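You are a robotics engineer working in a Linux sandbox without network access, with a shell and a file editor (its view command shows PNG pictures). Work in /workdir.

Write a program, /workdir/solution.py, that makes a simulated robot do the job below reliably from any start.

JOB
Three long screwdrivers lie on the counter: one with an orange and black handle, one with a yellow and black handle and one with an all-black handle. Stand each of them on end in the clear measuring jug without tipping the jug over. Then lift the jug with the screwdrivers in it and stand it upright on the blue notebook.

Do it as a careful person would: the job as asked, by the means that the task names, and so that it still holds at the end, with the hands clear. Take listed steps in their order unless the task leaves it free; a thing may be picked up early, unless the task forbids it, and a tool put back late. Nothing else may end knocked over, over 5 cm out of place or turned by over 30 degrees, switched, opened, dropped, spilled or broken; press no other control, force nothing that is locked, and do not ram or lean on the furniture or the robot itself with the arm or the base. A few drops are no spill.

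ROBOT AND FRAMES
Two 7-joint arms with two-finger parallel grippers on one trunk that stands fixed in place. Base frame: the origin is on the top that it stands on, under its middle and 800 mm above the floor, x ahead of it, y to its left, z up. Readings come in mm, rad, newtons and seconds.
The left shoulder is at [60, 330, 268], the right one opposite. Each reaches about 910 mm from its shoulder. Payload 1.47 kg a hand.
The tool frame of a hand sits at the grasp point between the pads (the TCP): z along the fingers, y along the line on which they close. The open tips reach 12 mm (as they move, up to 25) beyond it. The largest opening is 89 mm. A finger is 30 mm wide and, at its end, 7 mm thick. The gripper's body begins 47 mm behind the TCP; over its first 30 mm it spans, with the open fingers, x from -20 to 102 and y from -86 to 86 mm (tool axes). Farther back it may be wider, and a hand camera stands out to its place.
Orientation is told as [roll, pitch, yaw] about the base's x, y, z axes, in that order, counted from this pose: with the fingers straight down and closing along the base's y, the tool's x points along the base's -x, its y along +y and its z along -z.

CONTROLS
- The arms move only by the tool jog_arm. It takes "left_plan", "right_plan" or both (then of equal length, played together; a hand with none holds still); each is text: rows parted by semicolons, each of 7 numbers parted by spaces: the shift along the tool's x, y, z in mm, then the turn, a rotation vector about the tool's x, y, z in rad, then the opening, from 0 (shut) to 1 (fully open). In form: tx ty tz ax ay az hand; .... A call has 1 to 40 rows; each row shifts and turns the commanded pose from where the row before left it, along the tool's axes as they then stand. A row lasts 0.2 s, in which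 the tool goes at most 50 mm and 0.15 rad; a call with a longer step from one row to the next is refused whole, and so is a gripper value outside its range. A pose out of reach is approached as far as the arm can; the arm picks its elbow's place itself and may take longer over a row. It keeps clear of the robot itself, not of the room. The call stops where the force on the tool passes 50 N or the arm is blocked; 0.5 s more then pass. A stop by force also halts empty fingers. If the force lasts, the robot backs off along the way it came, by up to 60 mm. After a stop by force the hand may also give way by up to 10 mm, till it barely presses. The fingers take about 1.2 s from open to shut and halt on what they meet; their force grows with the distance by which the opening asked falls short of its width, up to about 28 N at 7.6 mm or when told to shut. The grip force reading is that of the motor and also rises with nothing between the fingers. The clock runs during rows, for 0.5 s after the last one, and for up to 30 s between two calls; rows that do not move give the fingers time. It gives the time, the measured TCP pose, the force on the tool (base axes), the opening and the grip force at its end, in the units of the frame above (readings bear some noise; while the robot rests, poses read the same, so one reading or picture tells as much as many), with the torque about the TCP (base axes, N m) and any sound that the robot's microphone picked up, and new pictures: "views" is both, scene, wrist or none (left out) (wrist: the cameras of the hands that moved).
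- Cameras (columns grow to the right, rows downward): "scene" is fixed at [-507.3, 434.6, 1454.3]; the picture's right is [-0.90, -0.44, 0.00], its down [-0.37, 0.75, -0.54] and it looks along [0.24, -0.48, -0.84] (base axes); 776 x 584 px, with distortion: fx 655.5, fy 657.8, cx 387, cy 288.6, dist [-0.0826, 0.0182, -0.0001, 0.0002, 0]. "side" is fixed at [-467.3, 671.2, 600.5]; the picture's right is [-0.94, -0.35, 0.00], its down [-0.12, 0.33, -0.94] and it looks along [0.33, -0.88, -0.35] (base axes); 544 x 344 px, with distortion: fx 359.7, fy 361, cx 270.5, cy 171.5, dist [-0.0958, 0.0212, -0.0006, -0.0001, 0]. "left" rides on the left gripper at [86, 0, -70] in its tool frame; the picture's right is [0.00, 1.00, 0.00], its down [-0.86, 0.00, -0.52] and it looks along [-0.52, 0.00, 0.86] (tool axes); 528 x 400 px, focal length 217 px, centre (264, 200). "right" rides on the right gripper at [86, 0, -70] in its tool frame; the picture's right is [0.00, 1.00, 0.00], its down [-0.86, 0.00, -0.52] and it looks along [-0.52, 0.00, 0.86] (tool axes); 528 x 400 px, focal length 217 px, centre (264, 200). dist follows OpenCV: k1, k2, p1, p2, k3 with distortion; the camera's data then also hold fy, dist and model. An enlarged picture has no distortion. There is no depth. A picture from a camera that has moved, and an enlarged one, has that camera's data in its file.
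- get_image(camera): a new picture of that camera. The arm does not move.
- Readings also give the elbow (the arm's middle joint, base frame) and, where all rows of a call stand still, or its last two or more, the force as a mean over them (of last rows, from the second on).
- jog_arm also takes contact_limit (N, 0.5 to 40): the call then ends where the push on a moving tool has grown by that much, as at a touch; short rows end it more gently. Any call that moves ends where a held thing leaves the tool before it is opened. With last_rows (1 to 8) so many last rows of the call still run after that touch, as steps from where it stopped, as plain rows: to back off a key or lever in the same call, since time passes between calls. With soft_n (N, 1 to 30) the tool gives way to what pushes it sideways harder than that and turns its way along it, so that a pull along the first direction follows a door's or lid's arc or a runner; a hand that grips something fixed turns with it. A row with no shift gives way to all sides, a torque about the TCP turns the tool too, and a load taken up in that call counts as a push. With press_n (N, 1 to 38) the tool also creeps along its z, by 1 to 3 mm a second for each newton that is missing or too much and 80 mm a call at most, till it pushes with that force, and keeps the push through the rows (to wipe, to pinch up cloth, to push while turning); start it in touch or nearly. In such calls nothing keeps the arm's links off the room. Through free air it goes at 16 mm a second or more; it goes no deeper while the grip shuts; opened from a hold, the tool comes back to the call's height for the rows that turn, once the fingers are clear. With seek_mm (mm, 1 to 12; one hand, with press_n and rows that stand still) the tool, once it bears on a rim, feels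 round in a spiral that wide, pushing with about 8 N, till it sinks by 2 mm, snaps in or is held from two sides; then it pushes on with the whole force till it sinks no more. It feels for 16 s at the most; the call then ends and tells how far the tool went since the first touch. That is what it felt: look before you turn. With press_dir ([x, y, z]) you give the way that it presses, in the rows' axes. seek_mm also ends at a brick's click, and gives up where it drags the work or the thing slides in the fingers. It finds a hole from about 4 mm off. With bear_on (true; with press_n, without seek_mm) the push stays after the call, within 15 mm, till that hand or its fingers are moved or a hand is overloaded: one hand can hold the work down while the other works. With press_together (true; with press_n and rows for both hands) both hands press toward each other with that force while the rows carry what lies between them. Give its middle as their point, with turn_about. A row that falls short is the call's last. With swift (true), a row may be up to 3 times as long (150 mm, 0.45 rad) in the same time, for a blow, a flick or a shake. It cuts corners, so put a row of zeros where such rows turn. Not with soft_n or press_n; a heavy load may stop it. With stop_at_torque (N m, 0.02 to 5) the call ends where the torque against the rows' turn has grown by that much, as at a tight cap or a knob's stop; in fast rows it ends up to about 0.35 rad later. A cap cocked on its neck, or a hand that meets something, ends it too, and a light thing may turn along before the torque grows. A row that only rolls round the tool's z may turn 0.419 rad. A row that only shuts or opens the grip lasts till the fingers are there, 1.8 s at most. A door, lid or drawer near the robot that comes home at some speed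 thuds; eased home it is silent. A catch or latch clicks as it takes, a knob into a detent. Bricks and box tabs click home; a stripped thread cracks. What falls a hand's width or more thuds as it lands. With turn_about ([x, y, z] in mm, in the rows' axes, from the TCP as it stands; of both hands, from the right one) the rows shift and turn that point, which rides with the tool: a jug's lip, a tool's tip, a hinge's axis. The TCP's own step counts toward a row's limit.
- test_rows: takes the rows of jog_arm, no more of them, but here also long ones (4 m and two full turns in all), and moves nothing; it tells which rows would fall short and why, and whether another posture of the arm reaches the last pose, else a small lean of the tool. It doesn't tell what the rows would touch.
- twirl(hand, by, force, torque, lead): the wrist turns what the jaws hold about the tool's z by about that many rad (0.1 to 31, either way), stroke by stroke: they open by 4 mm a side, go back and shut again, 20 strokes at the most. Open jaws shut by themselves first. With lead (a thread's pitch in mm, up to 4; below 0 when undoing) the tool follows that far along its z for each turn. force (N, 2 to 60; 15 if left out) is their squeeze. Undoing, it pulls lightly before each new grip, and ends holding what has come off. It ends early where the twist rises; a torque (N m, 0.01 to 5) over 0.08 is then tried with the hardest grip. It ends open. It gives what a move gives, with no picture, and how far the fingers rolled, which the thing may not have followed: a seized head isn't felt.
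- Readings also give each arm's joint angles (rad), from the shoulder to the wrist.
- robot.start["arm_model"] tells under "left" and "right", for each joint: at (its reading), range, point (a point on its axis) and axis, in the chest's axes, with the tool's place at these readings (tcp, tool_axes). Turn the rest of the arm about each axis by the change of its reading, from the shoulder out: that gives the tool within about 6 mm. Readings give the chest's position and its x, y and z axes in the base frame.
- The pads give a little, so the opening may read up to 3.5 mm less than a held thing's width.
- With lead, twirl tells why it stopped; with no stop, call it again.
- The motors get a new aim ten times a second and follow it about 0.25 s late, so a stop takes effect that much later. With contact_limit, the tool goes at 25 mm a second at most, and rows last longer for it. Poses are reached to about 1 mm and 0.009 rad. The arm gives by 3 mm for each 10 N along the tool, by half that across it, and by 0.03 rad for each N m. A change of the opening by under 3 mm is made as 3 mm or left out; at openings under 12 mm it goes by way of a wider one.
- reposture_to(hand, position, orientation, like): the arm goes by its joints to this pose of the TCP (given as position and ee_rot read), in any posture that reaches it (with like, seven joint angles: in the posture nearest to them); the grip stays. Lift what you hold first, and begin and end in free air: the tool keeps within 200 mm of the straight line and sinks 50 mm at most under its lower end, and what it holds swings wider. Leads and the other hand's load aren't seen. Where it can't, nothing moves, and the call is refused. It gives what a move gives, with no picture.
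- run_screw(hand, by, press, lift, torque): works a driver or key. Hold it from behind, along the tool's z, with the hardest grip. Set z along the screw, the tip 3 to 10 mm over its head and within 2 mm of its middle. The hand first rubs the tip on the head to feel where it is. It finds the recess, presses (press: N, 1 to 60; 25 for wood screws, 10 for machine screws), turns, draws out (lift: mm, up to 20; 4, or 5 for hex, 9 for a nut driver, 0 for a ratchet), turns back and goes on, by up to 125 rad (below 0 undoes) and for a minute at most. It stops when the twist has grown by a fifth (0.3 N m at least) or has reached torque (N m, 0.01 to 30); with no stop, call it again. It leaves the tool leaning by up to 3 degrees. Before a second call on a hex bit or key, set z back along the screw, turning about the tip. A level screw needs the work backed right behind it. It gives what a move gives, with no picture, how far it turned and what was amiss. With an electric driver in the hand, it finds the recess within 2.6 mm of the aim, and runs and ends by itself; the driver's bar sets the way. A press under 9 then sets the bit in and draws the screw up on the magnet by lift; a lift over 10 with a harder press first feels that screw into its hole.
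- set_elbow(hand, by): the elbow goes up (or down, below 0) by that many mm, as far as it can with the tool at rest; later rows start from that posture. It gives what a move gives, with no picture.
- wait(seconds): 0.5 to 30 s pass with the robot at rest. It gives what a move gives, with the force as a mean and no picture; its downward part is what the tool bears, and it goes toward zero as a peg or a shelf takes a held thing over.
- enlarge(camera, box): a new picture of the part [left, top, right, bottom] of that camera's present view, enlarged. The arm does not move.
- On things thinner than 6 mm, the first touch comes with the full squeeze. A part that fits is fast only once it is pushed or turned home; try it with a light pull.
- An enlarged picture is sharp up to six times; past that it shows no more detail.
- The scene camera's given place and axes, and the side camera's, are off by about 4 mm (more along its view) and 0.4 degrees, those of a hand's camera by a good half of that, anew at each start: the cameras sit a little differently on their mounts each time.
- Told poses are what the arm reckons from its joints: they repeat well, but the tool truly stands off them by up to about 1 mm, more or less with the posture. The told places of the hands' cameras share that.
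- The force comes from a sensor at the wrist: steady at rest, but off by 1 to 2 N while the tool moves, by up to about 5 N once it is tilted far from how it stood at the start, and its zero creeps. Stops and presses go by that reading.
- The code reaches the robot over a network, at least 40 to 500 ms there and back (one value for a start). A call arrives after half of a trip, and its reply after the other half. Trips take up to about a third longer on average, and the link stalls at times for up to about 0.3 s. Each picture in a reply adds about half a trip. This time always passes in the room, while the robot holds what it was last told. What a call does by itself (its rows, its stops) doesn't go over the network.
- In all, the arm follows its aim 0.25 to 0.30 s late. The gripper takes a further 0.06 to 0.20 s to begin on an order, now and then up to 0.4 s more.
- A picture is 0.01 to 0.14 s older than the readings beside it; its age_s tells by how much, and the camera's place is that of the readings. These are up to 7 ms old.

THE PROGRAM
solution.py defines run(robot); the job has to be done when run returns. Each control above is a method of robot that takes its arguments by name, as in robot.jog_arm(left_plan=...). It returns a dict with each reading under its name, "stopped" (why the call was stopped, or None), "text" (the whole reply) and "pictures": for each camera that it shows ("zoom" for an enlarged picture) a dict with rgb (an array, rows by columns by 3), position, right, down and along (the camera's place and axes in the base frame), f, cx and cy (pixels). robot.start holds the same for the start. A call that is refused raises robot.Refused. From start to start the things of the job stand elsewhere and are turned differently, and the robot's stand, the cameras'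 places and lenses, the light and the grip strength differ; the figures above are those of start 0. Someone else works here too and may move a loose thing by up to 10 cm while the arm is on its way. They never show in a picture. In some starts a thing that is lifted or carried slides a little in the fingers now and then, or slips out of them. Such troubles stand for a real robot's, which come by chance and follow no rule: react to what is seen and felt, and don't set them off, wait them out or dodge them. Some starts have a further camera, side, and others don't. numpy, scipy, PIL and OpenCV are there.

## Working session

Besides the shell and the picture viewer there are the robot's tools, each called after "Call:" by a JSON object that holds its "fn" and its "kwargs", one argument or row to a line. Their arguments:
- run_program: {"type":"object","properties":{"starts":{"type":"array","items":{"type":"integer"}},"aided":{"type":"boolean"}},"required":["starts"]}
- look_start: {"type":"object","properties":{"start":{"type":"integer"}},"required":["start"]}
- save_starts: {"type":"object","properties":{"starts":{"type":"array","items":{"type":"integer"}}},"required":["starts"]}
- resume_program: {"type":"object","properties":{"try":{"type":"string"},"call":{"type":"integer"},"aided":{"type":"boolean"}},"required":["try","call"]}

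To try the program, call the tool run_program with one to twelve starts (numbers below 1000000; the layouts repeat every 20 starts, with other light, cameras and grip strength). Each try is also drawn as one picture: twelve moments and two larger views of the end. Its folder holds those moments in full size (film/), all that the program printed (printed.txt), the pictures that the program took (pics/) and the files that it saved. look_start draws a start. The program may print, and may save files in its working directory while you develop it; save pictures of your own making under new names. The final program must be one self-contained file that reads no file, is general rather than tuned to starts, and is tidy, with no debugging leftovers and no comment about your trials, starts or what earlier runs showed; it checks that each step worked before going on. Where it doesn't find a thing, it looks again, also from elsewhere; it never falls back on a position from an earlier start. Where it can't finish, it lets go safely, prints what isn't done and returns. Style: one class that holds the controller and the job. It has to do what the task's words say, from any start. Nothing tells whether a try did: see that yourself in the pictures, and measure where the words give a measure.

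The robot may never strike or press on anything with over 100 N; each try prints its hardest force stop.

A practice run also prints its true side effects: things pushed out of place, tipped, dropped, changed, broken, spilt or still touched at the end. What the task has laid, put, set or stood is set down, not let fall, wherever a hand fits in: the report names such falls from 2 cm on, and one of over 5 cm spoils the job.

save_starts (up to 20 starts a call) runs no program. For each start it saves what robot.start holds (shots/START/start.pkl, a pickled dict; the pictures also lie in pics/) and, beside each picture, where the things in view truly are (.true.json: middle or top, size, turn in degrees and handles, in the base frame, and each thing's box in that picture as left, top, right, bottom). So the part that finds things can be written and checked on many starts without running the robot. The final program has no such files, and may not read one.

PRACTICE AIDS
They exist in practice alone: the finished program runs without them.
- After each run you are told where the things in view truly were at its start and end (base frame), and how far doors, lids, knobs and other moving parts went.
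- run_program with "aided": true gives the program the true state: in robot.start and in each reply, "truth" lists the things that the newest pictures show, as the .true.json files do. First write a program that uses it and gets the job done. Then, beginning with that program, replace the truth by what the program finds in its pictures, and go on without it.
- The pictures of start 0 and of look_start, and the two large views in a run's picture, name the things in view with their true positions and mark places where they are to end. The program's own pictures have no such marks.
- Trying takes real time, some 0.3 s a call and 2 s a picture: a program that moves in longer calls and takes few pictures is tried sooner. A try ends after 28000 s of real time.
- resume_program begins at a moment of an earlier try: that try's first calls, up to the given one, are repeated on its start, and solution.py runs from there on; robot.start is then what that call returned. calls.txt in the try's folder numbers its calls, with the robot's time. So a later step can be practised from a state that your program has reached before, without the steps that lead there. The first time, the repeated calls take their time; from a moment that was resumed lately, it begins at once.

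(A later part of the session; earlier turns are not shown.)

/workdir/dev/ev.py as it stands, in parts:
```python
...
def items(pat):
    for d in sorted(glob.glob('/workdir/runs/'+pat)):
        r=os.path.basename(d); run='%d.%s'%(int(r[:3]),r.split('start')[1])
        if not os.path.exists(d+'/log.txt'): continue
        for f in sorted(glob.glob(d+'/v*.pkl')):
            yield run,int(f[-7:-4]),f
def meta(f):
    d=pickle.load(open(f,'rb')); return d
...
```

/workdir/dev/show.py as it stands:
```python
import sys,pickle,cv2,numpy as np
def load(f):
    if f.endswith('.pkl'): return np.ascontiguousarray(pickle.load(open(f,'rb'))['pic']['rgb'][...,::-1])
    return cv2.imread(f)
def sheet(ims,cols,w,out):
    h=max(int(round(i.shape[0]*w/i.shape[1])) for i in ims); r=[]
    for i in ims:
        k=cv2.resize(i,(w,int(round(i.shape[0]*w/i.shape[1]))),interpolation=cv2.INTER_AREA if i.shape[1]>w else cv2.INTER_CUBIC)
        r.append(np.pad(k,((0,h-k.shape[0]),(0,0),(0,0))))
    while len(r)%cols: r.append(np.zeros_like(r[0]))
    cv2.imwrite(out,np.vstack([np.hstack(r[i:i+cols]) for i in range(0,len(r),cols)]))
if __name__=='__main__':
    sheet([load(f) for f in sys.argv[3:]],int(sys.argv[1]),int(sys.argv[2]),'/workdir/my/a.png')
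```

```bash
cd /workdir; cat dev/build.sh dev/devtail.py dev/fake.py dev/fakeall.sh
```

```text
cd /workdir; cat src/1_head.py src/2_motion.py src/3_vision.py src/4_job.py src/5_tail.py > solution.py
if [ "$1" = dev ]; then cat dev/devtail.py >> solution.py; fi
python -c "import ast;ast.parse(open('/workdir/solution.py').read())" && wc -l solution.py


import pickle, sys, time, traceback
np.set_printoptions(precision=1, suppress=True, linewidth=200)
TN = {'orange': 'cross screwdriver', 'yellow': 'flat screwdriver', 'black': 'nut driver'}


class Dev(ScrewdriverJob):
    def __init__(s, robot):
        s.logf = open('log.txt', 'w'); s.n = 0; s.T = {}; s.metas = []; s.fresh = set()
        super().__init__(robot); s.note(robot.start)

    def log(s, *a):
        print(*a, file=s.logf, flush=True)

    def note(s, rep):
        if rep.get('truth'):
            s.fresh = {t['name'] for t in rep['truth']}
            s.T.update({t['name']: t for t in rep['truth']})

    def tdriver(s, n):
        t = s.T[TN[n]]; c = np.array(t['centre'], float); d = unit(c - np.array(t['handles'][0]))
        return c - d * DRIVERS[n]['length'] / 2, d

    def tjug(s):
        t = s.T['measuring jug']; y = np.radians(t['yaw'])
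        return np.array([t['centre'][0] - 15 * np.cos(y), t['centre'][1] - 15 * np.sin(y), y, t['foot_top_z'][0]])

    def derr(s, n, d):
        if TN[n] not in s.T: return ''
        B, A = s.tdriver(n); L = DRIVERS[n]['length']
        return '[%s grip %s tip %s %s]' % (n, (B + 50 * A - d[0] - 50 * d[1]).round(), (B + L * A - d[0] - L * d[1]).round(), '' if TN[n] in s.fresh else 'old')

    def jerr(s, j):
        if 'measuring jug' not in s.T: return ''
        J = s.tjug(); return '[jug %s yaw %.0f z %.0f/%.0f tilt %s]' % ((J[:2] - j[:2]).round(), np.degrees(angle_between(J[2], j[2])), j[3], J[3], s.T['measuring jug']['tilt'])

    def call(s, control, **k):
        s.n += 1
        chain = [f.name for f in traceback.extract_stack()[:-1] if f.name not in ('call', 'play', 'run', 'do_task', 'travel', 'travel_to_best', 'snap')]
        try:
            rep = super().call(control, **k)
        except s.robot.Refused as e:
            s.log(s.n, control, 'REFUSED', str(e)[:300]); raise
        s.note(rep)
        h = k.get('hand') or ('left' if 'left_plan' in k else 'right' if 'right_plan' in k else None)
        if h:
            x = ' dq %.2f' % np.abs(s.joints(h) - k['like']).max() if 'like' in k else ' rows %d lim %s' % (k[h + '_plan'].count(';') + 1, k.get('contact_limit'))
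            s.log(s.n, control[:3], h[0], '/'.join(chain[-2:]), s.pose(h)[:3, 3].round(), 'gap', s.gap(h), 'F', rep[h + '_wrist_force'], 'T', rep[h + '_torque'], x, ('STOP ' + rep['stopped'][:160]) if rep['stopped'] else '', rep.get('sound') or '')
        elif control == 'wait':
            s.log(s.n, 'wait', rep['left_wrist_force'], rep['left_torque'], rep['right_wrist_force'], rep['right_torque'])
        for c, p in (rep.get('pictures') or {}).items():
            pickle.dump(dict(pic={**p, 'rgb': cv2.imencode('.png', p['rgb'])[1]}, why=chain[-2:], cam=k.get('camera'), T=s.T, fresh=s.fresh,
                             readings={a: b for a, b in s.readings.items() if a not in ('pictures', 'truth', 'text')},
                             lying=s.lying, standing=s.standing, jug=s.jug, notebook=s.notebook, held=s.held, extent=s.extent), open('v%03d.pkl' % s.n, 'wb'))
        return rep

    def survey(s, views):
        seen = super().survey(views)
        s.log('   survey', s.n, sorted(seen), *[s.derr(*i) for i in s.lying.items()], s.jerr(s.jug) if s.jug is not None else 'nojug',
              'nb', None if s.notebook is None or 'notebook' not in s.T else (s.T['notebook']['centre'][:2] - s.notebook[:2]).round(), [round(w[1]) for w in s.walls])
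        return seen

    def find_standing(s, view, name):
        r = super().find_standing(view, name); tip = r[1][0] + DRIVERS[name]['length'] * r[1][1]
        s.log('   standing', s.n, '%.2f' % r[0], s.derr(name, r[1]), 'side %.0f lean %.0f tip %s' % (np.degrees(bearing(r[1][0] - s.place_of('jug'))), np.degrees(np.arccos(-r[1][1][2])), (tip[:2] - s.jug[:2]).round())); return r

    def inspect_jug(s, hand, names):
        super().inspect_jug(hand, names); s.log('   in jug', list(s.standing))

    def find_lying(s, view, name, near=UP, radius=np.inf):
        r = super().find_lying(view, name, near, radius)
        if radius < 1e4: s.log('   lying', s.n, '%.2f' % r[0], s.derr(name, r[1]), 'vs belief', s.derr(name, s.lying[name]) if name in s.lying else '')
        return r

    def spot_jug(s, view, near, radius, step):
        r = super().spot_jug(view, near, radius, step)
        if radius < 200: s.log('   jug', s.n, sys._getframe(1).f_code.co_name, '%.2f' % r[0], s.jerr(r[1]))
        return r

    def check_jug_in_place(s, hand):
        try: super().check_jug_in_place(hand)
        finally:
            if s.held and s.T:
                s.call('get_image', camera='scene')
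                d = carried(s.pose(hand), s.held[2]); s.log('   held', s.derr(s.held[1], d))
                if TN[s.held[1]] in s.T: s.log('   in tool', *carried(np.linalg.inv(s.pose(hand)), s.tdriver(s.held[1]))[0].round(), (carried(np.linalg.inv(s.pose(hand)), s.tdriver(s.held[1]))[1] * 100).round(), 'belief', s.held[2][0].round(), (s.held[2][1] * 100).round())

    def travel_to_best(s, hand, options):
        s.log('   plan', sys._getframe(1).f_code.co_name, len(options), [round(float(o[0]), 1) for o in options[:3]])
        return super().travel_to_best(hand, options)

    def do_task(s, task):
        s.log('TASK', task, s.n)
        try: super().do_task(task)
        except Exception as e:
            s.log('SETBACK', repr(e)); raise


def run(robot):
    t = time.time(); job = Dev(robot); job.run(); print('calls', job.n, 'clock', job.readings['clock'], 'real %.0f' % (time.time() - t))
"""kinematic fake robot: truth in place of vision"""
import sys; sys.path.insert(0,'/workdir/dev')
from vt import *
from scipy.spatial.transform import Rotation as Rot
m=module(('1_head','2_motion','3_vision','4_job'))
class Fake:
    class Refused(Exception): pass
    def __init__(s,st): s.start=st; s.n=0; s.len=0
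    def out(s,h,q,**k):
        P=s.j.tool_pose(h,q)
        return {h+'_joint angles':q,h+'_position':P[:3,3],h+'_ee_rot':Rot.from_matrix(P[:3,:3]@m.TOOL_AT_REST).as_euler('xyz'),'stopped':None,**k}
    def reposture_to(s,hand,position,like,orientation):
        s.n+=1; s.len+=np.linalg.norm(np.array(like)-s.j.joints(hand)); return s.out(hand,np.array(like))
    def wait(s,seconds): return {h+'_wrist_force':[0,0,-4*(s.j.opening[h]==0)] for h in m.HANDS}
    def jog_arm(s,left_plan=None,right_plan=None,contact_limit=None):
        h='left' if left_plan else 'right'; rows=np.array([r.split() for r in (left_plan or right_plan).split(';')],float); P=s.j.pose(h); q=s.j.joints(h)
        for r in rows:
            E=np.eye(4); E[:3,3]=r[:3]; E[:3,:3]=Rot.from_rotvec(r[3:6]).as_matrix(); P=P@E
            Q,ok=s.j.solve(h,P[None],q[None],20); q=Q[0]
            if not ok[0]: print('   !! short')
        return s.out(h,q,**{h+'_finger_gap':rows[-1,6]*89 or (33.7 if len(s.j.standing)<3 else 2)})
class J(m.ScrewdriverJob):
    def snap(s,c): return s.v0
    def inspect(s,hand,thing):
        s.look_at(hand,s.place_of(thing),400 if thing=='jug' else 330)
        # pretend the look carved the surroundings, save the lamp side
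        return s.v0
    def inspect_jug(s,hand,names):
        s.inspect(hand,'jug')
        for n,(b,a) in s.standing.items():
            L=m.DRIVERS[n]['length']; tip=b+L*a; tip[2]=s.jug[3]+3; c=np.r_[s.jug[:2],s.jug[3]+145]; o=m.unit((b-c)*[1,1,0]); a=m.unit(tip-c-42*o); s.standing[n]=(tip-L*a,a)
    def check_jug_in_place(s,h): pass
    def check_driver_in_place(s,h,n): pass
    def survey(s,views):
        for v in views: s.carve(v)
        s.v0=dict(views[-1]); s.v0['shine']=s.v0['shine']*0; T=s.T
        s.lying={n:tdriver(T,n) for n in m.DRIVERS}; s.jug=tjug(T); s.notebook=np.r_[T['notebook']['centre'][:2],np.radians(T['notebook']['yaw'])]
        sg=np.sign(s.notebook[0]); oy={6:-400,16:-400,18:-400,10:-200,7:-100,19:-100,9:-50,5:-50,1:-50}.get(s.i,0)
        x,y=s.cells[...,0]*sg,s.cells[...,1]*sg-oy
        s.heights[(y>165)&(x<540)|(y>340)|(y>70)&(x<420)]=0
        s.update_map()
    def travel_to_best(s,hand,options):
        t=time.time(); n=s.robot.n; k=super().travel_to_best(hand,options); c=[o for o in options if o[1]==k][0]
        P=s.pose(hand); print('   %-12s %s opts %2d cost %.1f moves %d (%.1fs) at %s z %s x %s q %s'%(sys._getframe(1).f_code.co_name,hand[0],len(options),c[0],s.robot.n-n,time.time()-t,P[:3,3].round(),P[:3,2].round(1),P[:3,0].round(1),c[2].round(1))) if V or sys._getframe(1).f_code.co_name not in('look_at',) else 0
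        return k
V='-v' in sys.argv
for i in [int(a) for a in sys.argv[1:] if a!='-v']:
    r=Fake(S(i)); j=J(r); r.j=j; j.T=truth(i); j.i=i; t=time.time(); print('start',i); j.run(); print('   time %.0f moves %d len %.0f'%(time.time()-t,r.n,r.len),flush=True)
cd /workdir; export OMP_NUM_THREADS=1; (python dev/fake.py 0 1 2 3 4 5 6 7 8 9 > /tmp/f1.txt 2>&1 & python dev/fake.py 10 11 12 13 14 15 16 17 18 19 > /tmp/f2.txt 2>&1; wait); cat /tmp/f1.txt /tmp/f2.txt | grep -v park | sed -E 's/ +opts +/ /; s/ cost / /; s/ moves ([0-9]+) \(.*/ m\1/; s/stand_in_jug/S/; s/pick_up/P/; s/move_jug/J/' | tr -s ' ' | tr '\n' '|' | sed 's/start/\nstart/g'
```

```bash
cd /workdir; grep -h -o "STOP.*" runs/00[5-9]*/log.txt | sed -E 's/[0-9]+(\.[0-9]+)?/N/g' | sort | uniq -c | sort -rn | head -20; grep -h -o "REFUSED.*" runs/00[5-9]*/log.txt | sed -E 's/[0-9]+(\.[0-9]+)?/N/g' | sort | uniq -c; cat runs/006_start10/log.txt | cut -c1-210 | sed -n 1,75p
```

```text
     15 STOP stopped in row N (left hand): the force on the tool changed by as much as was asked; the commanded pose now lies on the row's line, as far along as the tool go 
     10 STOP stopped in row N (left hand): the force on the tool changed by as much as was asked; the commanded pose now lies on the row's line, as far along as the tool got 
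      6 STOP stopped in row N (right hand): the force on the tool changed by as much as was asked; the commanded pose now lies on the row's line, as far along as the tool g 
      2 STOP stopped in row N (right hand): the force on the tool changed by as much as was asked; the commanded pose now lies on the row's line, as far along as the tool go 
      1 STOP stopped (right hand): the arm was blocked; the commanded pose is now the measured one 
     24 REFUSED it found no way there; nothing moved
   survey 0 ['black', 'jug', 'notebook', 'orange'] [orange grip [-1. -4. -0.] tip [ 2. -5. -0.] ] [black grip [-4. -3. -0.] tip [-3. -2. -0.] ] [yellow grip [-1.  6. -0.] tip [-5. 12. -0.] ] [jug [ 1. -1.] yaw 
TASK orange 0
   plan park 24 [0.6, 0.7, 0.8]
1 rep r take_hand/park [ 433. -323.  418.] gap 88.8 F [0.1, 0.2, 0.0] T [-0.03, 0.02, 0.01]  dq 0.00  
2 rep r take_hand/park [ 272. -541.  397.] gap 88.8 F [0.3, 0.3, -0.1] T [-0.05, 0.04, 0.01]  dq 0.01  
   plan look_at 40 [0.5, 0.6, 0.6]
3 rep l inspect/look_at [418. 286. 371.] gap 88.8 F [0.1, 0.0, -0.1] T [0.01, 0.02, 0.0]  dq 0.02  
4 rep l inspect/look_at [422. 126. 311.] gap 88.8 F [0.2, 0.2, 0.0] T [-0.02, 0.03, 0.0]  dq 0.04  
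   survey 6 ['jug', 'notebook', 'orange', 'yellow'] [orange grip [-1. -1. -0.] tip [-3. -1. -0.] ] [black grip [-4. -3. -0.] tip [-3. -2. -0.] ] [yellow grip [ 7.  3. -0.] tip [ 3. 10. -0.] ] [jug [ 1. -1.] yaw
   jug 7 inspect_jug 0.63 [jug [-2.  1.] yaw 0 z 0/0 tilt 0]
   jug 8 jug_in_scene 0.65 [jug [0. 4.] yaw 0 z 0/0 tilt 0]
   in jug []
   plan look_at 40 [0.4, 0.4, 0.4]
9 rep l inspect/look_at [396. 126. 284.] gap 88.8 F [0.5, -0.2, 0.2] T [0.01, 0.05, -0.01]  dq 0.06  
10 rep l inspect/look_at [367. 125. 257.] gap 88.8 F [0.0, 0.0, 0.0] T [0.0, 0.0, 0.0]  dq 0.08  
   survey 12 ['black', 'jug', 'orange'] [orange grip [ 2. -4. -0.] tip [ 2. -4. -0.] ] [black grip [ 4. -6. -0.] tip [ 6. -1. -0.] ] [yellow grip [ 7.  3. -0.] tip [ 3. 10. -0.] ] [jug [-2.  1.] yaw 0 z 0/0 til
   plan pick_up 40 [0.6, 0.7, 0.8]
13 rep l <module>/pick_up [323. 126. 117.] gap 88.8 F [-0.1, -0.1, 0.1] T [0.01, -0.01, 0.02]  dq 0.06  
14 jog l pick_up/set_opening [324. 127. 117.] gap 62.1 F [-0.4, -0.1, 0.2] T [0.03, -0.05, 0.03]  rows 1 lim None  
   lying 15 0.95 [orange grip [ 2. -4. -0.] tip [ 1. -4. -0.] ] vs belief [orange grip [ 2. -4. -0.] tip [ 2. -4. -0.] ]
16 jog l pick_up/glide [322. 127.  57.] gap 62.1 F [-0.1, -0.2, 0.1] T [0.01, 0.01, 0.02]  rows 4 lim None  
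17 jog l pick_up/glide [323. 127.  32.] gap 62.1 F [-0.1, -0.3, 0.2] T [0.04, -0.01, 0.02]  rows 7 lim 5  
   lying 18 0.86 [orange grip [ 0. -6. -0.] tip [ 2. -6. -0.] ] vs belief [orange grip [ 2. -4. -0.] tip [ 2. -4. -0.] ]
19 jog l pick_up/set_opening [323. 127.  33.] gap 33.6 F [0.3, -0.1, 0.6] T [0.01, -0.03, 0.05]  rows 1 lim None  
20 jog l pick_up/glide [322. 126. 117.] gap 33.6 F [-0.2, -0.1, -0.8] T [0.06, -0.01, 0.01]  rows 8 lim None  
   plan stand_in_jug 40 [0.5, 0.5, 0.5]
21 rep l <module>/stand_in_jug [399.  -5. 294.] gap 33.6 F [-0.3, -0.2, -0.8] T [0.07, 0.0, 0.03]  dq 0.08  
22 rep l <module>/stand_in_jug [475.  28. 320.] gap 33.6 F [-0.4, -0.1, -0.8] T [-0.01, 0.0, 0.04]  dq 0.05  
23 rep l <module>/stand_in_jug [541.  74. 350.] gap 33.6 F [-0.4, 0.0, -0.5] T [0.0, -0.01, 0.03]  dq 0.02  
   jug 24 check_jug_in_place 0.24 [jug [-85. 118.] yaw 42 z 0/0 tilt 0]
   jug 25 jug_in_scene 0.63 [jug [0. 4.] yaw 0 z 0/0 tilt 0]
   held [orange grip [-225.   27. -304.] tip [-211. -161. -159.] ]
   in tool 376.0 -100.0 108.0 [-44. -80.  41.] belief [-28.  -0.   4.] [88. -0. 47.]
27 jog l stand_in_jug/glide [504. 111. 200.] gap 33.6 F [-0.3, 0.2, -0.7] T [-0.03, -0.02, 0.02]  rows 22 lim 4  
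28 jog l stand_in_jug/glide [504. 110. 188.] gap 33.6 F [-0.2, -0.1, 0.4] T [-0.02, 0.0, 0.02]  rows 17 lim 1.5 STOP stopped in row 8 (left hand): the force on the tool changed by as much as was asked; the comm
29 jog l let_go/set_opening [504. 110. 188.] gap 53.6 F [-0.2, 0.1, 0.3] T [-0.01, 0.0, 0.0]  rows 1 lim None  
30 jog l stand_in_jug/glide [470. 144. 306.] gap 53.6 F [-0.1, 0.0, 0.2] T [0.0, 0.01, 0.01]  rows 15 lim None  
   plan look_at 40 [0.4, 0.5, 0.6]
31 rep l inspect/look_at [436.  87. 311.] gap 53.6 F [0.1, 0.3, 0.1] T [-0.06, 0.01, -0.01]  dq 0.01  
   survey 33 ['black', 'jug'] [black grip [-2. -1. -0.] tip [-0.  3. -0.] ] [yellow grip [ 7.  3. -0.] tip [ 3. 10. -0.] ] [jug [-2.  1.] yaw 0 z 0/0 tilt 0] nb [-0. -6.] [735, 685]
   jug 34 inspect_jug 0.55 [jug [-3. -0.] yaw 0 z 0/0 tilt 0]
   standing 34 0.63 [orange grip [-202.    2. -135.] tip [-191. -185.   12.] ] side -45 lean 18 tip [-1.  4.]
   jug 35 jug_in_scene 0.59 [jug [-1.  5.] yaw 0 z 0/0 tilt 0]
   in jug ['orange']
TASK black 35
36 jog l pick_up/set_opening [436.  87. 311.] gap 88.8 F [0.2, 0.2, 0.0] T [-0.05, 0.03, 0.0]  rows 1 lim None  
   plan look_at 40 [0.3, 0.3, 0.4]
37 rep l inspect/look_at [335. 206. 257.] gap 88.8 F [-0.1, 0.0, 0.3] T [-0.01, -0.03, -0.01]  dq 0.00  
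   survey 39 ['black', 'yellow'] [black grip [-1. -3. -0.] tip [-1. -3. -0.] ] [yellow grip [ 4.  0. -0.] tip [ 2.  4. -0.] ] [jug [-3. -0.] yaw 0 z 0/0 tilt 0] nb [-0. -6.] [735, 685]
   plan pick_up 15 [2.7, 2.8, 2.8]
40 rep l <module>/pick_up [323. 320. 278.] gap 88.8 F [0.3, 0.1, 0.3] T [-0.04, 0.05, 0.0]  dq 0.01  
41 rep l <module>/pick_up [300. 284. 112.] gap 88.8 F [-0.1, 0.2, 0.0] T [-0.04, -0.01, 0.01]  dq 0.04  
42 jog l pick_up/set_opening [301. 284. 113.] gap 61.6 F [0.1, 0.2, 0.3] T [-0.04, 0.02, 0.01]  rows 1 lim None  
   lying 43 0.80 [black grip [-1.  2. -0.] tip [-1.  2. -0.] ] vs belief [black grip [-1. -3. -0.] tip [-1. -3. -0.] ]
44 jog l pick_up/glide [301. 284.  55.] gap 61.6 F [0.3, 0.3, 0.4] T [-0.05, 0.03, 0.01]  rows 4 lim None  
45 jog l pick_up/glide [301. 284.  27.] gap 61.6 F [0.1, 0.3, 0.2] T [-0.05, 0.01, 0.01]  rows 7 lim 5  
   lying 46 0.75 [black grip [ 5.  1. -0.] tip [ 4. -0. -0.] ] vs belief [black grip [-1. -3. -0.] tip [-1. -3. -0.] ]
47 jog l pick_up/set_opening [301. 284.  27.] gap 33.6 F [0.7, 0.2, 0.3] T [0.01, 0.05, 0.0]  rows 1 lim None  
48 jog l pick_up/glide [301. 284. 113.] gap 33.6 F [0.1, 0.2, -1.1] T [-0.01, 0.1, 0.0]  rows 8 lim None  
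   plan stand_in_jug 38 [1.4, 1.7, 1.8]
49 rep l <module>/stand_in_jug [353. 158. 277.] gap 33.6 F [-0.6, 0.0, -0.7] T [0.0, 0.03, 0.08]  dq 0.04  
50 rep l <module>/stand_in_jug [448.  98. 363.] gap 33.6 F [-1.3, -0.1, -0.5] T [0.01, 0.07, 0.16]  dq 0.02  
   jug 51 check_jug_in_place 0.00 [jug [227. 230.] yaw 3 z 0/0 tilt 0]
   jug 52 jug_in_scene 0.58 [jug [-1.  5.] yaw 0 z 0/0 tilt 0]
   held [black grip [-146.  189. -337.] tip [  -7.  102. -163.] ]
   in tool 340.0 -140.0 -243.0 [10. 64. 76.] belief [-40.   0.  12.] [100.   0.   0.]
54 jog l stand_in_jug/glide [472. 123. 209.] gap 33.6 F [-1.1, 0.1, -0.5] T [0.03, 0.08, 0.12]  rows 22 lim 4  
55 jog l stand_in_jug/glide [473. 122. 190.] gap 33.6 F [-0.8, 0.1, 0.6] T [0.07, -0.01, 0.13]  rows 17 lim 1.5 STOP stopped in row 12 (left hand): the force on the tool changed by as much as was asked; the com
56 jog l let_go/set_opening [473. 123. 190.] gap 53.6 F [-1.2, 0.1, 0.4] T [0.02, 0.05, 0.12]  rows 1 lim None  
57 jog l stand_in_jug/glide [437. 182. 259.] gap 53.6 F [-1.1, 0.0, 0.6] T [0.02, 0.05, 0.13]  rows 12 lim None  
   plan look_at 40 [0.6, 0.6, 0.7]
58 rep l inspect/look_at [473. 188. 311.] gap 53.6 F [0.0, 0.1, 0.2] T [-0.01, 0.01, 0.0]  dq 0.03  
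   survey 60 ['jug', 'yellow'] [yellow grip [ 9.  4. -0.] tip [ 7.  7. -0.] ] [jug [-3. -0.] yaw 0 z 0/0 tilt 0] nb [-0. -6.] [735, 685]
   jug 61 inspect_jug 0.51 [jug [1. 2.] yaw 0 z 0/0 tilt 0]
   standing 61 0.62 [orange grip [-1.  3. -1.] tip [-16.  10.   6.] ] side -40 lean 18 tip [-3.  5.]
```

```bash
cd /workdir; cat dev/vt.py dev/ev2.py dev/ev.py dev/pv.py
```

```text
import sys,json,pickle,time,types; sys.path.insert(0,'/workdir/dev')
import numpy as np, cv2
from show import sheet
np.set_printoptions(precision=2,suppress=True,linewidth=200)
def module(parts=('1_head','2_motion','3_vision')):
    m=types.ModuleType('sol'); exec(compile(''.join(open(f'/workdir/src/{p}.py').read() for p in parts),'sol','exec'),m.__dict__); return m
S=lambda i: pickle.load(open(f'/workdir/shots/{i}/start.pkl','rb'))
def truth(i):
    T={}
    for c in ('scene','side','left','right'):
        try: T.update({t['name']:t for t in json.load(open(f'/workdir/shots/{i}/pics/000_{c}.true.json'))['things']})
        except FileNotFoundError: pass
    return T
NAMES={'orange':'cross screwdriver','yellow':'flat screwdriver','black':'nut driver'}
LEN={'orange':204,'yellow':214,'black':229}
def tdriver(T,n):
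    t=T[NAMES[n]]; c=np.array(t['centre'],float); d=c-np.array(t['handles'][0]); d/=np.linalg.norm(d)
    if t['tilt']<10 and abs(d[2])<.2: y=np.radians(t['yaw']); d=np.array([np.cos(y),np.sin(y),0])
    return c-d*LEN[n]/2,d
def tjug(T):
    t=T['measuring jug']; y=np.radians(t['yaw']); return np.array([t['centre'][0]-15*np.cos(y),t['centre'][1]-15*np.sin(y),y,t['foot_top_z'][0]])
class R:
    class Refused(Exception): pass
    def __init__(s,st): s.start=st
def paint(v):
    im=v['bare'][...,None]*[40,40,120]+v['orange'][...,None]*[0,128,255]+v['yellow'][...,None]*[0,255,255]+v['black'][...,None]*[255,255,255]+v['blue'][...,None]*[255,0,0]+(1-v['seen'][...,None])*v['rgb'][...,::-1]*[.2,.5,.2]
    return np.clip(im,0,255).astype(np.uint8)
if __name__=='__main__':
    m=module(); ims=[]
    for i in map(int,sys.argv[2:]):
        s=S(i); j=m.ScrewdriverJob(R(s)); t=time.time(); v=j.study(s['pictures'][sys.argv[1]]); ims.append(paint(v))
    print(time.time()-t); sheet(ims,4,480,'/workdir/my/a.png')
from ev import *
def q(x): return np.percentile(x,[0,10,50,90,100]).round(2) if len(x) else '-'
kind=sys.argv[1]
if kind=='hover':
    out={}
    for run,n,f in items(sys.argv[2]):
        d=meta(f)
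        if 'check_driver_in_place' not in d['why']: continue
        j,v,d=load(run,n); T=j.pose(d['cam'])[:3,3]; nm=min(j.lying,key=lambda k:np.linalg.norm(j.place_of(k)-T)); b,a=j.lying[nm]
        if T[2]<100: continue
        sc,dr=j.find_lying(v,nm,b+50*a,130); B,A=td(d,nm); e=B+50*A-dr[0]-50*dr[1]
        out.setdefault((np.sign(j.pose(d['cam'])[:3,0]@a),nm=='black'),[]).append((sc,e@A,e@np.cross(m.UP,A),np.degrees(m.angle_between(m.bearing(A),m.bearing(dr[1])))))
    for k,x in out.items(): x=np.array(x); print(k,len(x),*[q(c) for c in x.T])
if kind=='start':
    out={}; t0=time.time()
    for i in range(20):
        s=S(i); T=truth(i); j=m.ScrewdriverJob(R(s)); V={c:j.study(s['pictures'][c]) for c in('left','right','scene')}
        for v in V.values(): j.carve(v)
        for c,v in V.items():
            for nm in m.DRIVERS:
                sc,dr=j.find_lying(v,nm); B,A=tdriver(T,nm); e=np.linalg.norm((B+50*A-dr[0]-50*dr[1])[:2]); ok=e<25 and A@dr[1]>.9
                out.setdefault((c=='scene',nm=='black',ok),[]).append(sc)
                if ok!=(sc>.42) and sc>.3 : print(i,c,nm,'%.2f'%sc,ok,round(e))
    for k in sorted(out): print('scene,black,ok',k,len(out[k]),q(out[k]))
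    print(time.time()-t0)
if kind=='look':
    out={}
    for run,n,f in items(sys.argv[2]):
        d=meta(f)
        if d['why'][-1]!='look_at' or (n>130 and n%3): continue
        j,v,d=load(run,n)
        for nm in m.DRIVERS:
            if nm in j.standing or (j.held and j.held[1]==nm): continue
            sc,dr=j.find_lying(v,nm); B,A=td(d,nm); e=np.linalg.norm((B+50*A-dr[0]-50*dr[1])[:2]); ok=e<25 and A@dr[1]>.9
            out.setdefault((nm=='black',ok),[]).append((sc,e))
            if not ok and sc>.4: print(run,n,nm,'%.2f'%sc,round(e))
    for k in sorted(out): x=np.array(out[k]); print('black,ok',k,len(x),q(x[:,0]),q(x[:,1]))
if kind=='held':
    ims=[]
    for run,n,f in items(sys.argv[2]):
        d=meta(f)
        if not(d['held'] and d['cam'] in('left','right') and d['why'][-1] in('check_jug_in_place','check_grip','measure_held')): continue
        j,v,d=load(run,n); h,nm,dr=j.held; sc,fit=j.find_held(v); T=j.pose(h); L=LEN[nm]
        b,a=m.carried(T,dr); s0=j.outline_match(v,nm,b[None],a[None])[0]; pit=lambda d: np.degrees(np.arcsin(d[1][2]))
        tr=''
        for k in (n+1,n+2):
            try: e=meta(f[:-7]+'%03d.pkl'%k)
            except FileNotFoundError: continue
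            t=m.carried(np.linalg.inv(T),td(e,nm))
            if abs(t[0][1])<5 and np.linalg.norm(t[0])<60: tr='true %s %.0f'%(t[0][::2].round(),pit(t))
        print(run,n,nm[0],'%.2f->%.2f'%(s0,sc),'belief',dr[0][::2].round(),'%.0f'%pit(dr),'fit',fit[0][::2].round(),'%.0f'%pit(fit),tr)
        im=np.ascontiguousarray(v['rgb'][...,::-1]); draw(j,v,im,nm,(b,a),(255,0,255)); draw(j,v,im,nm,m.carried(T,fit)); cv2.putText(im,'%s:%s'%(run,n),(4,24),0,.9,(255,255,255),2); ims.append(im)
    sheet([cv2.resize(ims[k][60:340,180:350],None,fx=2,fy=2) for k in (4,8,9,10,12,15,16,18,21,23)],5,340,'/workdir/my/a.png')
if kind=='held2':
    for run,n,f in items(sys.argv[2]):
        d=meta(f)
        if not(d['held'] and d['cam'] in('left','right') and d['why'][-1] in('check_jug_in_place','check_grip','measure_held')): continue
        j,v,d=load(run,n); h,nm,(b,a)=j.held; L=LEN[nm]; out=[]; ac=np.cross([0,1,0],a); g=b-(b@a)*a
        for ds,dz,dp in ((0,0,0),(20,0,0),(0,8,.4),(-10,0,-.4)):
            A=np.cos(dp)*a+np.sin(dp)*ac; j.held=(h,nm,(g+dz*ac+(b@a+ds)*A,A)); sc,fit=j.find_held(v); e=fit[0]+L*fit[1]-b-L*a
            out.append('%.2f %3.0f %3.0f'%(sc,e@a,e@ac))
        print(run,n,nm[0],'flip%+.0f'%np.sign(a[0]),' | '.join(out))
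from pv import *
import os
def items(pat):
    for d in sorted(glob.glob('/workdir/runs/'+pat)):
        r=os.path.basename(d); run='%d.%s'%(int(r[:3]),r.split('start')[1])
        if not os.path.exists(d+'/log.txt'): continue
        for f in sorted(glob.glob(d+'/v*.pkl')):
            yield run,int(f[-7:-4]),f
def meta(f):
    d=pickle.load(open(f,'rb')); return d
def td(d,n):
    t=d['T'][NAMES[n]]; c=np.array(t['centre'],float); a=m.unit(c-np.array(t['handles'][0])); return c-a*LEN[n]/2,a
if __name__=='__main__':
    kind=sys.argv[1]; ims=[]
    for run,n,f in items(sys.argv[2]):
        d=meta(f)
        if kind=='stand' and d['why']==['inspect_jug','close_up'] and d['standing']:
            j,v,d=load(run,n); sc,jug=j.spot_jug(v,j.jug,25,1.)
            if sc>.33: j.jug=jug
            im=np.ascontiguousarray(v['rgb'][...,::-1]); txt=''
            for nm in m.DRIVERS:
                sc,dr=j.find_standing(v,nm); txt+=' %s%.2f'%(nm[0].upper() if nm in j.standing else nm[0],sc)
                if sc>.25: draw(j,v,im,nm,dr)
            print(run,n,txt,flush=True); cv2.putText(im,'%s:%s %s'%(run,n,txt),(4,20),0,.7,(255,255,255),2); ims.append(im)
        if kind=='hover' and 'check_driver_in_place' in d['why']:
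            j,v,d=load(run,n); T=j.pose(d['cam'])[:3,3]; nm=min(j.lying,key=lambda k:np.linalg.norm(j.place_of(k)-T)); b,a=j.lying[nm]
            sc,dr=j.find_lying(v,nm,b+50*a,130); B,A=td(d,nm); e=B+50*A-dr[0]-50*dr[1]; e0=B+50*A-b-50*a
            print(run,n,nm,'z%.0f flip%+.0f'%(T[2],np.sign(j.pose(d['cam'])[:3,0]@a)),'%.2f'%sc,'err along %.0f lat %.0f ang %.0f'%(e@A,e@np.cross(m.UP,A),np.degrees(m.angle_between(m.bearing(A),m.bearing(dr[1])))),'| belief %.0f %.0f tz %.0f'%(e0@A,e0@np.cross(m.UP,A),(B+50*A)[2]),flush=True)
    if ims: sheet(ims,6,330,'/workdir/my/a.png')
import sys,glob; sys.path.insert(0,'/workdir/dev')
from vt import *
m=module(('1_head','2_motion','3_vision','4_job'))
def rdir(run):
    r,_,k=str(run).partition('.')
    return glob.glob('/workdir/runs/%03d_start%s'%(int(r),k or '*'))[0]
def load(run,n):
    d=pickle.load(open(rdir(run)+'/v%03d.pkl'%int(n),'rb')); d['pic']['rgb']=cv2.imdecode(d['pic']['rgb'],1)
    st=dict(S(int(rdir(run).split('start')[1].split('_')[0])%20))
    if 'arm_model' in d['readings']: st.update({k:d['readings'][k] for k in('arm_model','chest position')})
    j=m.ScrewdriverJob(R(st)); j.readings.update(d['readings'])
    for k in ('lying','standing','jug','notebook','held','extent'): setattr(j,k,d[k])
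    j.counter=((j.cells[...,:2]>=j.extent[0])&(j.cells[...,:2]<=j.extent[1])).all(-1)
    return j,j.study(d['pic']),d
def draw(j,v,im,n,dr,col=(0,255,0)):
    L=m.DRIVERS[n]['length']; b,a=dr; ac=m.unit(np.cross(a,v['position']-b)); s=np.array(m.HANDLE_PROFILE[0]+[106,L]); r=np.array(m.HANDLE_PROFILE[1]+[3,3])
    P=np.vstack([b+s[:,None]*a+r[:,None]*ac,(b+s[:,None]*a-r[:,None]*ac)[::-1]]); cv2.polylines(im,[np.clip(j.project(v,P),-3000,3000).round().astype(np.int32)],True,col,1)
def drawjug(j,v,im,jug,col=(255,255,0)):
    a=np.linspace(-np.pi,np.pi,61); r=59+11.8*np.exp(-(a/.3)**2); P=m.heading(a+jug[2]+np.pi)*r[:,None]+[jug[0],jug[1],jug[3]+145]
    for p in j.project(v,P)[::2]: cv2.circle(im,tuple(np.clip(p,-99,9999).round().astype(int).tolist()),1,col,-1)
if __name__=='__main__':
    ims=[]; run=sys.argv[1]
    for n in sys.argv[2:]:
        if ':' in n: run,n=n.split(':')
        j,v,d=load(run,n.rstrip('p')); im=paint(v) if n.endswith('p') else np.ascontiguousarray(v['rgb'][...,::-1]); txt=''
        if 'inspect_jug' in d['why'] and j.jug is not None:
            sc,jug=j.spot_jug(v,j.jug,25,1.); drawjug(j,v,im,jug); txt+='J%.2f'%sc; j.jug=jug
            for nm in j.standing:
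                sc,dr=j.find_standing(v,nm); draw(j,v,im,nm,dr); txt+=' %s%.2f'%(nm[0],sc)
        else:
            for nm,dr in {**j.lying,**j.standing}.items(): draw(j,v,im,nm,dr)
            if j.jug is not None: drawjug(j,v,im,j.jug)
        if j.held: draw(j,v,im,j.held[1],m.carried(j.pose(j.held[0]),j.held[2]),(255,0,255))
        cv2.putText(im,'%s:%s %s'%(run,n,txt),(4,16),0,.55,(255,255,255),2); ims.append(im)
    sheet(ims,min(4,len(ims)),480 if len(ims)>3 else 600,'/workdir/my/a.png')
```

```bash
cd /workdir; grep -n "jug_in_scene" runs/006_start3/log.txt | cut -c1-120 | head -14; cat > dev/moved.py <<'E'
from ev import *
for d in sorted(glob.glob('/workdir/runs/'+sys.argv[1])):
    if not os.path.exists(d+'/log.txt'): continue
    last={}; out=[]
    for f in sorted(glob.glob(d+'/v*.pkl')):
        x=meta(f)
        for k,t in x['T'].items():
            c=np.array(t['centre'],float)
            if k in last and np.linalg.norm(c-last[k])>12 and abs(c[2]-last[k][2])<6: out.append('%s %s %.0f'%(f[-7:-4],k[:7],np.linalg.norm(c-last[k])))
            last[k]=c
    print(os.path.basename(d),out)
E
cd dev; python moved.py '00[56]*'
```

```text
11:   jug 8 jug_in_scene 0.65 [jug [3. 1.] yaw 0 z 0/0 tilt 0]
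31:   jug 25 jug_in_scene 0.28 [jug [3. 1.] yaw 0 z 0/0 tilt 0]
43:   jug 35 jug_in_scene 0.54 [jug [3. 2.] yaw 0 z 0/0 tilt 0]
64:   jug 52 jug_in_scene 0.29 [jug [3. 4.] yaw 0 z 0/0 tilt 0]
81:   jug 64 jug_in_scene 0.56 [jug [4. 2.] yaw 0 z 0/0 tilt 0]
86:   jug 67 jug_in_scene 0.56 [jug [4. 2.] yaw 0 z 0/0 tilt 0]
104:   jug 81 jug_in_scene 0.54 [jug [4. 2.] yaw 0 z 0/0 tilt 0]
111:   jug 86 jug_in_scene 0.12 [jug [-157. -176.] yaw 51 z 0/0 tilt 0]
133:   jug 103 jug_in_scene 0.48 [jug [3. 2.] yaw 0 z 0/0 tilt 0]
005_start9 ['075 open in 34', '111 open in 34']
006_start0 ['009 open in 34', '032 flat sc 62', '032 open in 34', '050 open in 44', '177 open in 44', '180 cross s 73']
006_start10 ['096 open in 44', '119 open in 44']
006_start12 ['095 test la 13']
006_start16 ['064 open in 34', '081 open in 34', '129 open in 34', '132 open in 34', '152 open in 34']
006_start19 ['013 open in 34', '019 open in 34', '029 open in 34', '035 open in 34', '048 open in 34', '051 open in 34', '057 open in 34', '070 open in 34', '110 nut dri 21', '110 open in 34', '112 open in 34', '126 cross s 29', '126 measuri 24', '130 open in 34', '143 open in 34', '158 open in 34', '161 open in 34', '181 open in 44']
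006_start3 ['064 open in 34', '067 open in 44', '078 flat sc 86', '078 open in 44', '085 open in 44', '098 open in 34', '190 open in 34', '199 open in 34', '292 shut in 229']
006_start6 ['061 nut dri 345', '128 open in 34']
006_start7 ['038 open in 34', '151 shut in 229']
```

```bash
cd /workdir; grep -h -B1 "lim 1.5 \|carry_jug/glide.*lim [0-9]" runs/00[56]*/log.txt | grep -v "^--" | sed -E 's/T \[[^]]*\]//; s/stopped in row ([0-9]+).*/\1/' | cut -c1-130 | awk '{$1=$1};1' | head -60
```

```text
24 jog l stand_in_jug/glide [543. 387. 209.] gap 32.4 F [-0.5, 0.9, -0.2] rows 22 lim 4
25 jog l stand_in_jug/glide [543. 387. 193.] gap 32.4 F [-0.6, 0.6, 1.2] rows 17 lim 1.5 STOP 11
50 jog l stand_in_jug/glide [509. 366. 202.] gap 32.4 F [0.5, -0.6, -0.1] rows 22 lim 4
51 jog l stand_in_jug/glide [508. 366. 186.] gap 32.4 F [0.4, -0.9, 1.1] rows 17 lim 1.5 STOP 10
77 jog l stand_in_jug/glide [520. 378. 202.] gap 32.8 F [-0.2, 0.1, -0.1] rows 22 lim 4
78 jog l stand_in_jug/glide [521. 378. 196.] gap 32.8 F [-0.2, 0.2, 0.0] rows 17 lim 1.5 STOP 6
105 wait [0.0, 0.0, -4.3] [0.06, 0.26, 0.02] [-0.2, -0.4, -0.3] [0.08, -0.04, 0.0]
106 jog l carry_jug/glide [596. 586. 148.] gap 5.2 F [0.4, -0.1, -3.0] rows 27 lim 4.5 STOP 20
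83 jog r stand_in_jug/glide [-503. -539. 212.] gap 33.7 F [-0.3, -0.1, -1.0] rows 21 lim 4
84 jog r stand_in_jug/glide [-503. -538. 194.] gap 33.7 F [-0.3, 0.0, 0.1] rows 16 lim 1.5 STOP 11
110 jog r stand_in_jug/glide [-472. -521. 204.] gap 33.7 F [-0.6, 0.5, -0.6] rows 22 lim 4
111 jog r stand_in_jug/glide [-473. -521. 182.] gap 33.7 F [-0.2, 0.1, 0.5] rows 17 lim 1.5 STOP 14
27 jog l stand_in_jug/glide [504. 111. 200.] gap 33.6 F [-0.3, 0.2, -0.7] rows 22 lim 4
28 jog l stand_in_jug/glide [504. 110. 188.] gap 33.6 F [-0.2, -0.1, 0.4] rows 17 lim 1.5 STOP 8
54 jog l stand_in_jug/glide [472. 123. 209.] gap 33.6 F [-1.1, 0.1, -0.5] rows 22 lim 4
55 jog l stand_in_jug/glide [473. 122. 190.] gap 33.6 F [-0.8, 0.1, 0.6] rows 17 lim 1.5 STOP 12
84 jog l stand_in_jug/glide [451. 86. 187.] gap 33.6 F [-0.2, 0.8, 0.2] rows 21 lim 4
85 jog l stand_in_jug/glide [451. 86. 170.] gap 33.6 F [-0.4, 0.8, 0.1] rows 16 lim 1.5 STOP 11
113 wait [0.0, 0.2, -4.1] [0.16, -0.14, 0.0] [-0.2, 0.3, 0.1] [-0.06, -0.03, 0.01]
114 jog l carry_jug/glide [615. 527. 148.] gap 5.5 F [-0.3, 0.3, -3.0] rows 27 lim 4.3 STOP 19
78 jog l stand_in_jug/glide [476. 462. 208.] gap 32.0 F [0.3, 0.0, -0.6] rows 22 lim 4
79 jog l stand_in_jug/glide [476. 463. 196.] gap 32.0 F [0.2, -0.3, 0.4] rows 16 lim 1.5 STOP 8
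157 jog l stand_in_jug/glide [448. 469. 194.] gap 33.7 F [0.6, -0.6, -0.9] rows 21 lim 4
158 jog l stand_in_jug/glide [447. 470. 180.] gap 33.7 F [0.4, -0.2, 0.4] rows 16 lim 1.5 STOP 10
47 jog l stand_in_jug/glide [468. 22. 212.] gap 34.1 F [0.5, 0.0, -0.7] rows 22 lim 4
48 jog l stand_in_jug/glide [468. 21. 200.] gap 34.1 F [0.2, -0.4, 0.5] rows 17 lim 1.5 STOP 9
76 jog l stand_in_jug/glide [436. 56. 204.] gap 33.6 F [0.2, 0.1, -0.6] rows 22 lim 4
77 jog l stand_in_jug/glide [435. 55. 182.] gap 33.6 F [0.0, 0.3, 0.9] rows 17 lim 1.5 STOP 13
109 jog r stand_in_jug/glide [432. 2. 190.] gap 33.6 F [-0.6, -1.4, -1.2] rows 22 lim 4
110 jog r stand_in_jug/glide [431. 1. 188.] gap 33.6 F [0.0, -1.5, -1.0] rows 17 lim 1.5 STOP 3
146 wait [-0.2, -0.4, -4.4] [0.32, 0.02, -0.01] [-0.1, -0.1, 0.0] [0.03, -0.02, 0.0]
147 jog l carry_jug/glide [597. 305. 147.] gap 5.5 F [-0.1, -0.7, -2.6] rows 27 lim 4.300000000000001 STOP 20
73 jog l stand_in_jug/glide [532. 315. 199.] gap 31.8 F [0.4, 0.0, -0.8] rows 21 lim 4
74 jog l stand_in_jug/glide [533. 315. 185.] gap 31.8 F [0.4, 0.1, 0.5] rows 17 lim 1.5 STOP 9
119 jog l stand_in_jug/glide [524. 350. 215.] gap 33.6 F [0.6, 0.7, -1.1] rows 22 lim 4
120 jog l stand_in_jug/glide [525. 349. 200.] gap 33.6 F [0.4, 0.4, 0.2] rows 17 lim 1.5 STOP 10
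146 jog l stand_in_jug/glide [505. 275. 198.] gap 33.6 F [0.3, 0.5, -0.6] rows 21 lim 4
147 jog l stand_in_jug/glide [505. 275. 178.] gap 33.6 F [0.3, 0.7, 0.0] rows 16 lim 1.5 STOP 13
174 wait [0.0, 0.0, -4.9] [0.11, 0.18, -0.01] [-0.3, -0.3, -0.4] [0.03, -0.05, 0.0]
175 jog l carry_jug/glide [532. 599. 147.] gap 5.2 F [0.2, 0.2, -2.6] rows 27 lim 4.5 STOP 20
27 jog l stand_in_jug/glide [524. 420. 193.] gap 33.5 F [0.2, -0.1, -0.6] rows 21 lim 4
28 jog l stand_in_jug/glide [524. 420. 179.] gap 33.5 F [-0.1, -0.4, 0.2] rows 16 lim 1.5 STOP 9
88 jog l stand_in_jug/glide [504. 425. 194.] gap 33.5 F [-0.1, -0.1, -0.9] rows 22 lim 4
89 jog l stand_in_jug/glide [504. 426. 182.] gap 33.5 F [-0.3, 0.0, -0.9] rows 16 lim 1.5 STOP 9
43 jog l stand_in_jug/glide [538. 32. 216.] gap 33.5 F [-0.2, -0.2, -1.0] rows 22 lim 4
44 jog l stand_in_jug/glide [538. 32. 202.] gap 33.5 F [-0.1, -0.3, -0.2] rows 17 lim 1.5 STOP 9
77 jog r stand_in_jug/glide [509. 8. 201.] gap 33.1 F [0.1, 0.3, -1.3] rows 22 lim 4
78 jog r stand_in_jug/glide [508. 7. 184.] gap 33.1 F [0.8, 0.2, -0.4] rows 17 lim 1.5 STOP 11
111 jog l stand_in_jug/glide [506. 27. 192.] gap 33.1 F [-0.6, -1.2, -1.0] rows 22 lim 4
112 jog l stand_in_jug/glide [506. 27. 181.] gap 33.1 F [-0.5, -0.7, -0.8] rows 17 lim 1.5 STOP 8
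41 jog l stand_in_jug/glide [535. 322. 200.] gap 30.1 F [0.5, 0.0, -0.7] rows 22 lim 4
42 jog l stand_in_jug/glide [535. 321. 186.] gap 30.1 F [0.4, 0.0, 0.5] rows 17 lim 1.5 STOP 9
```

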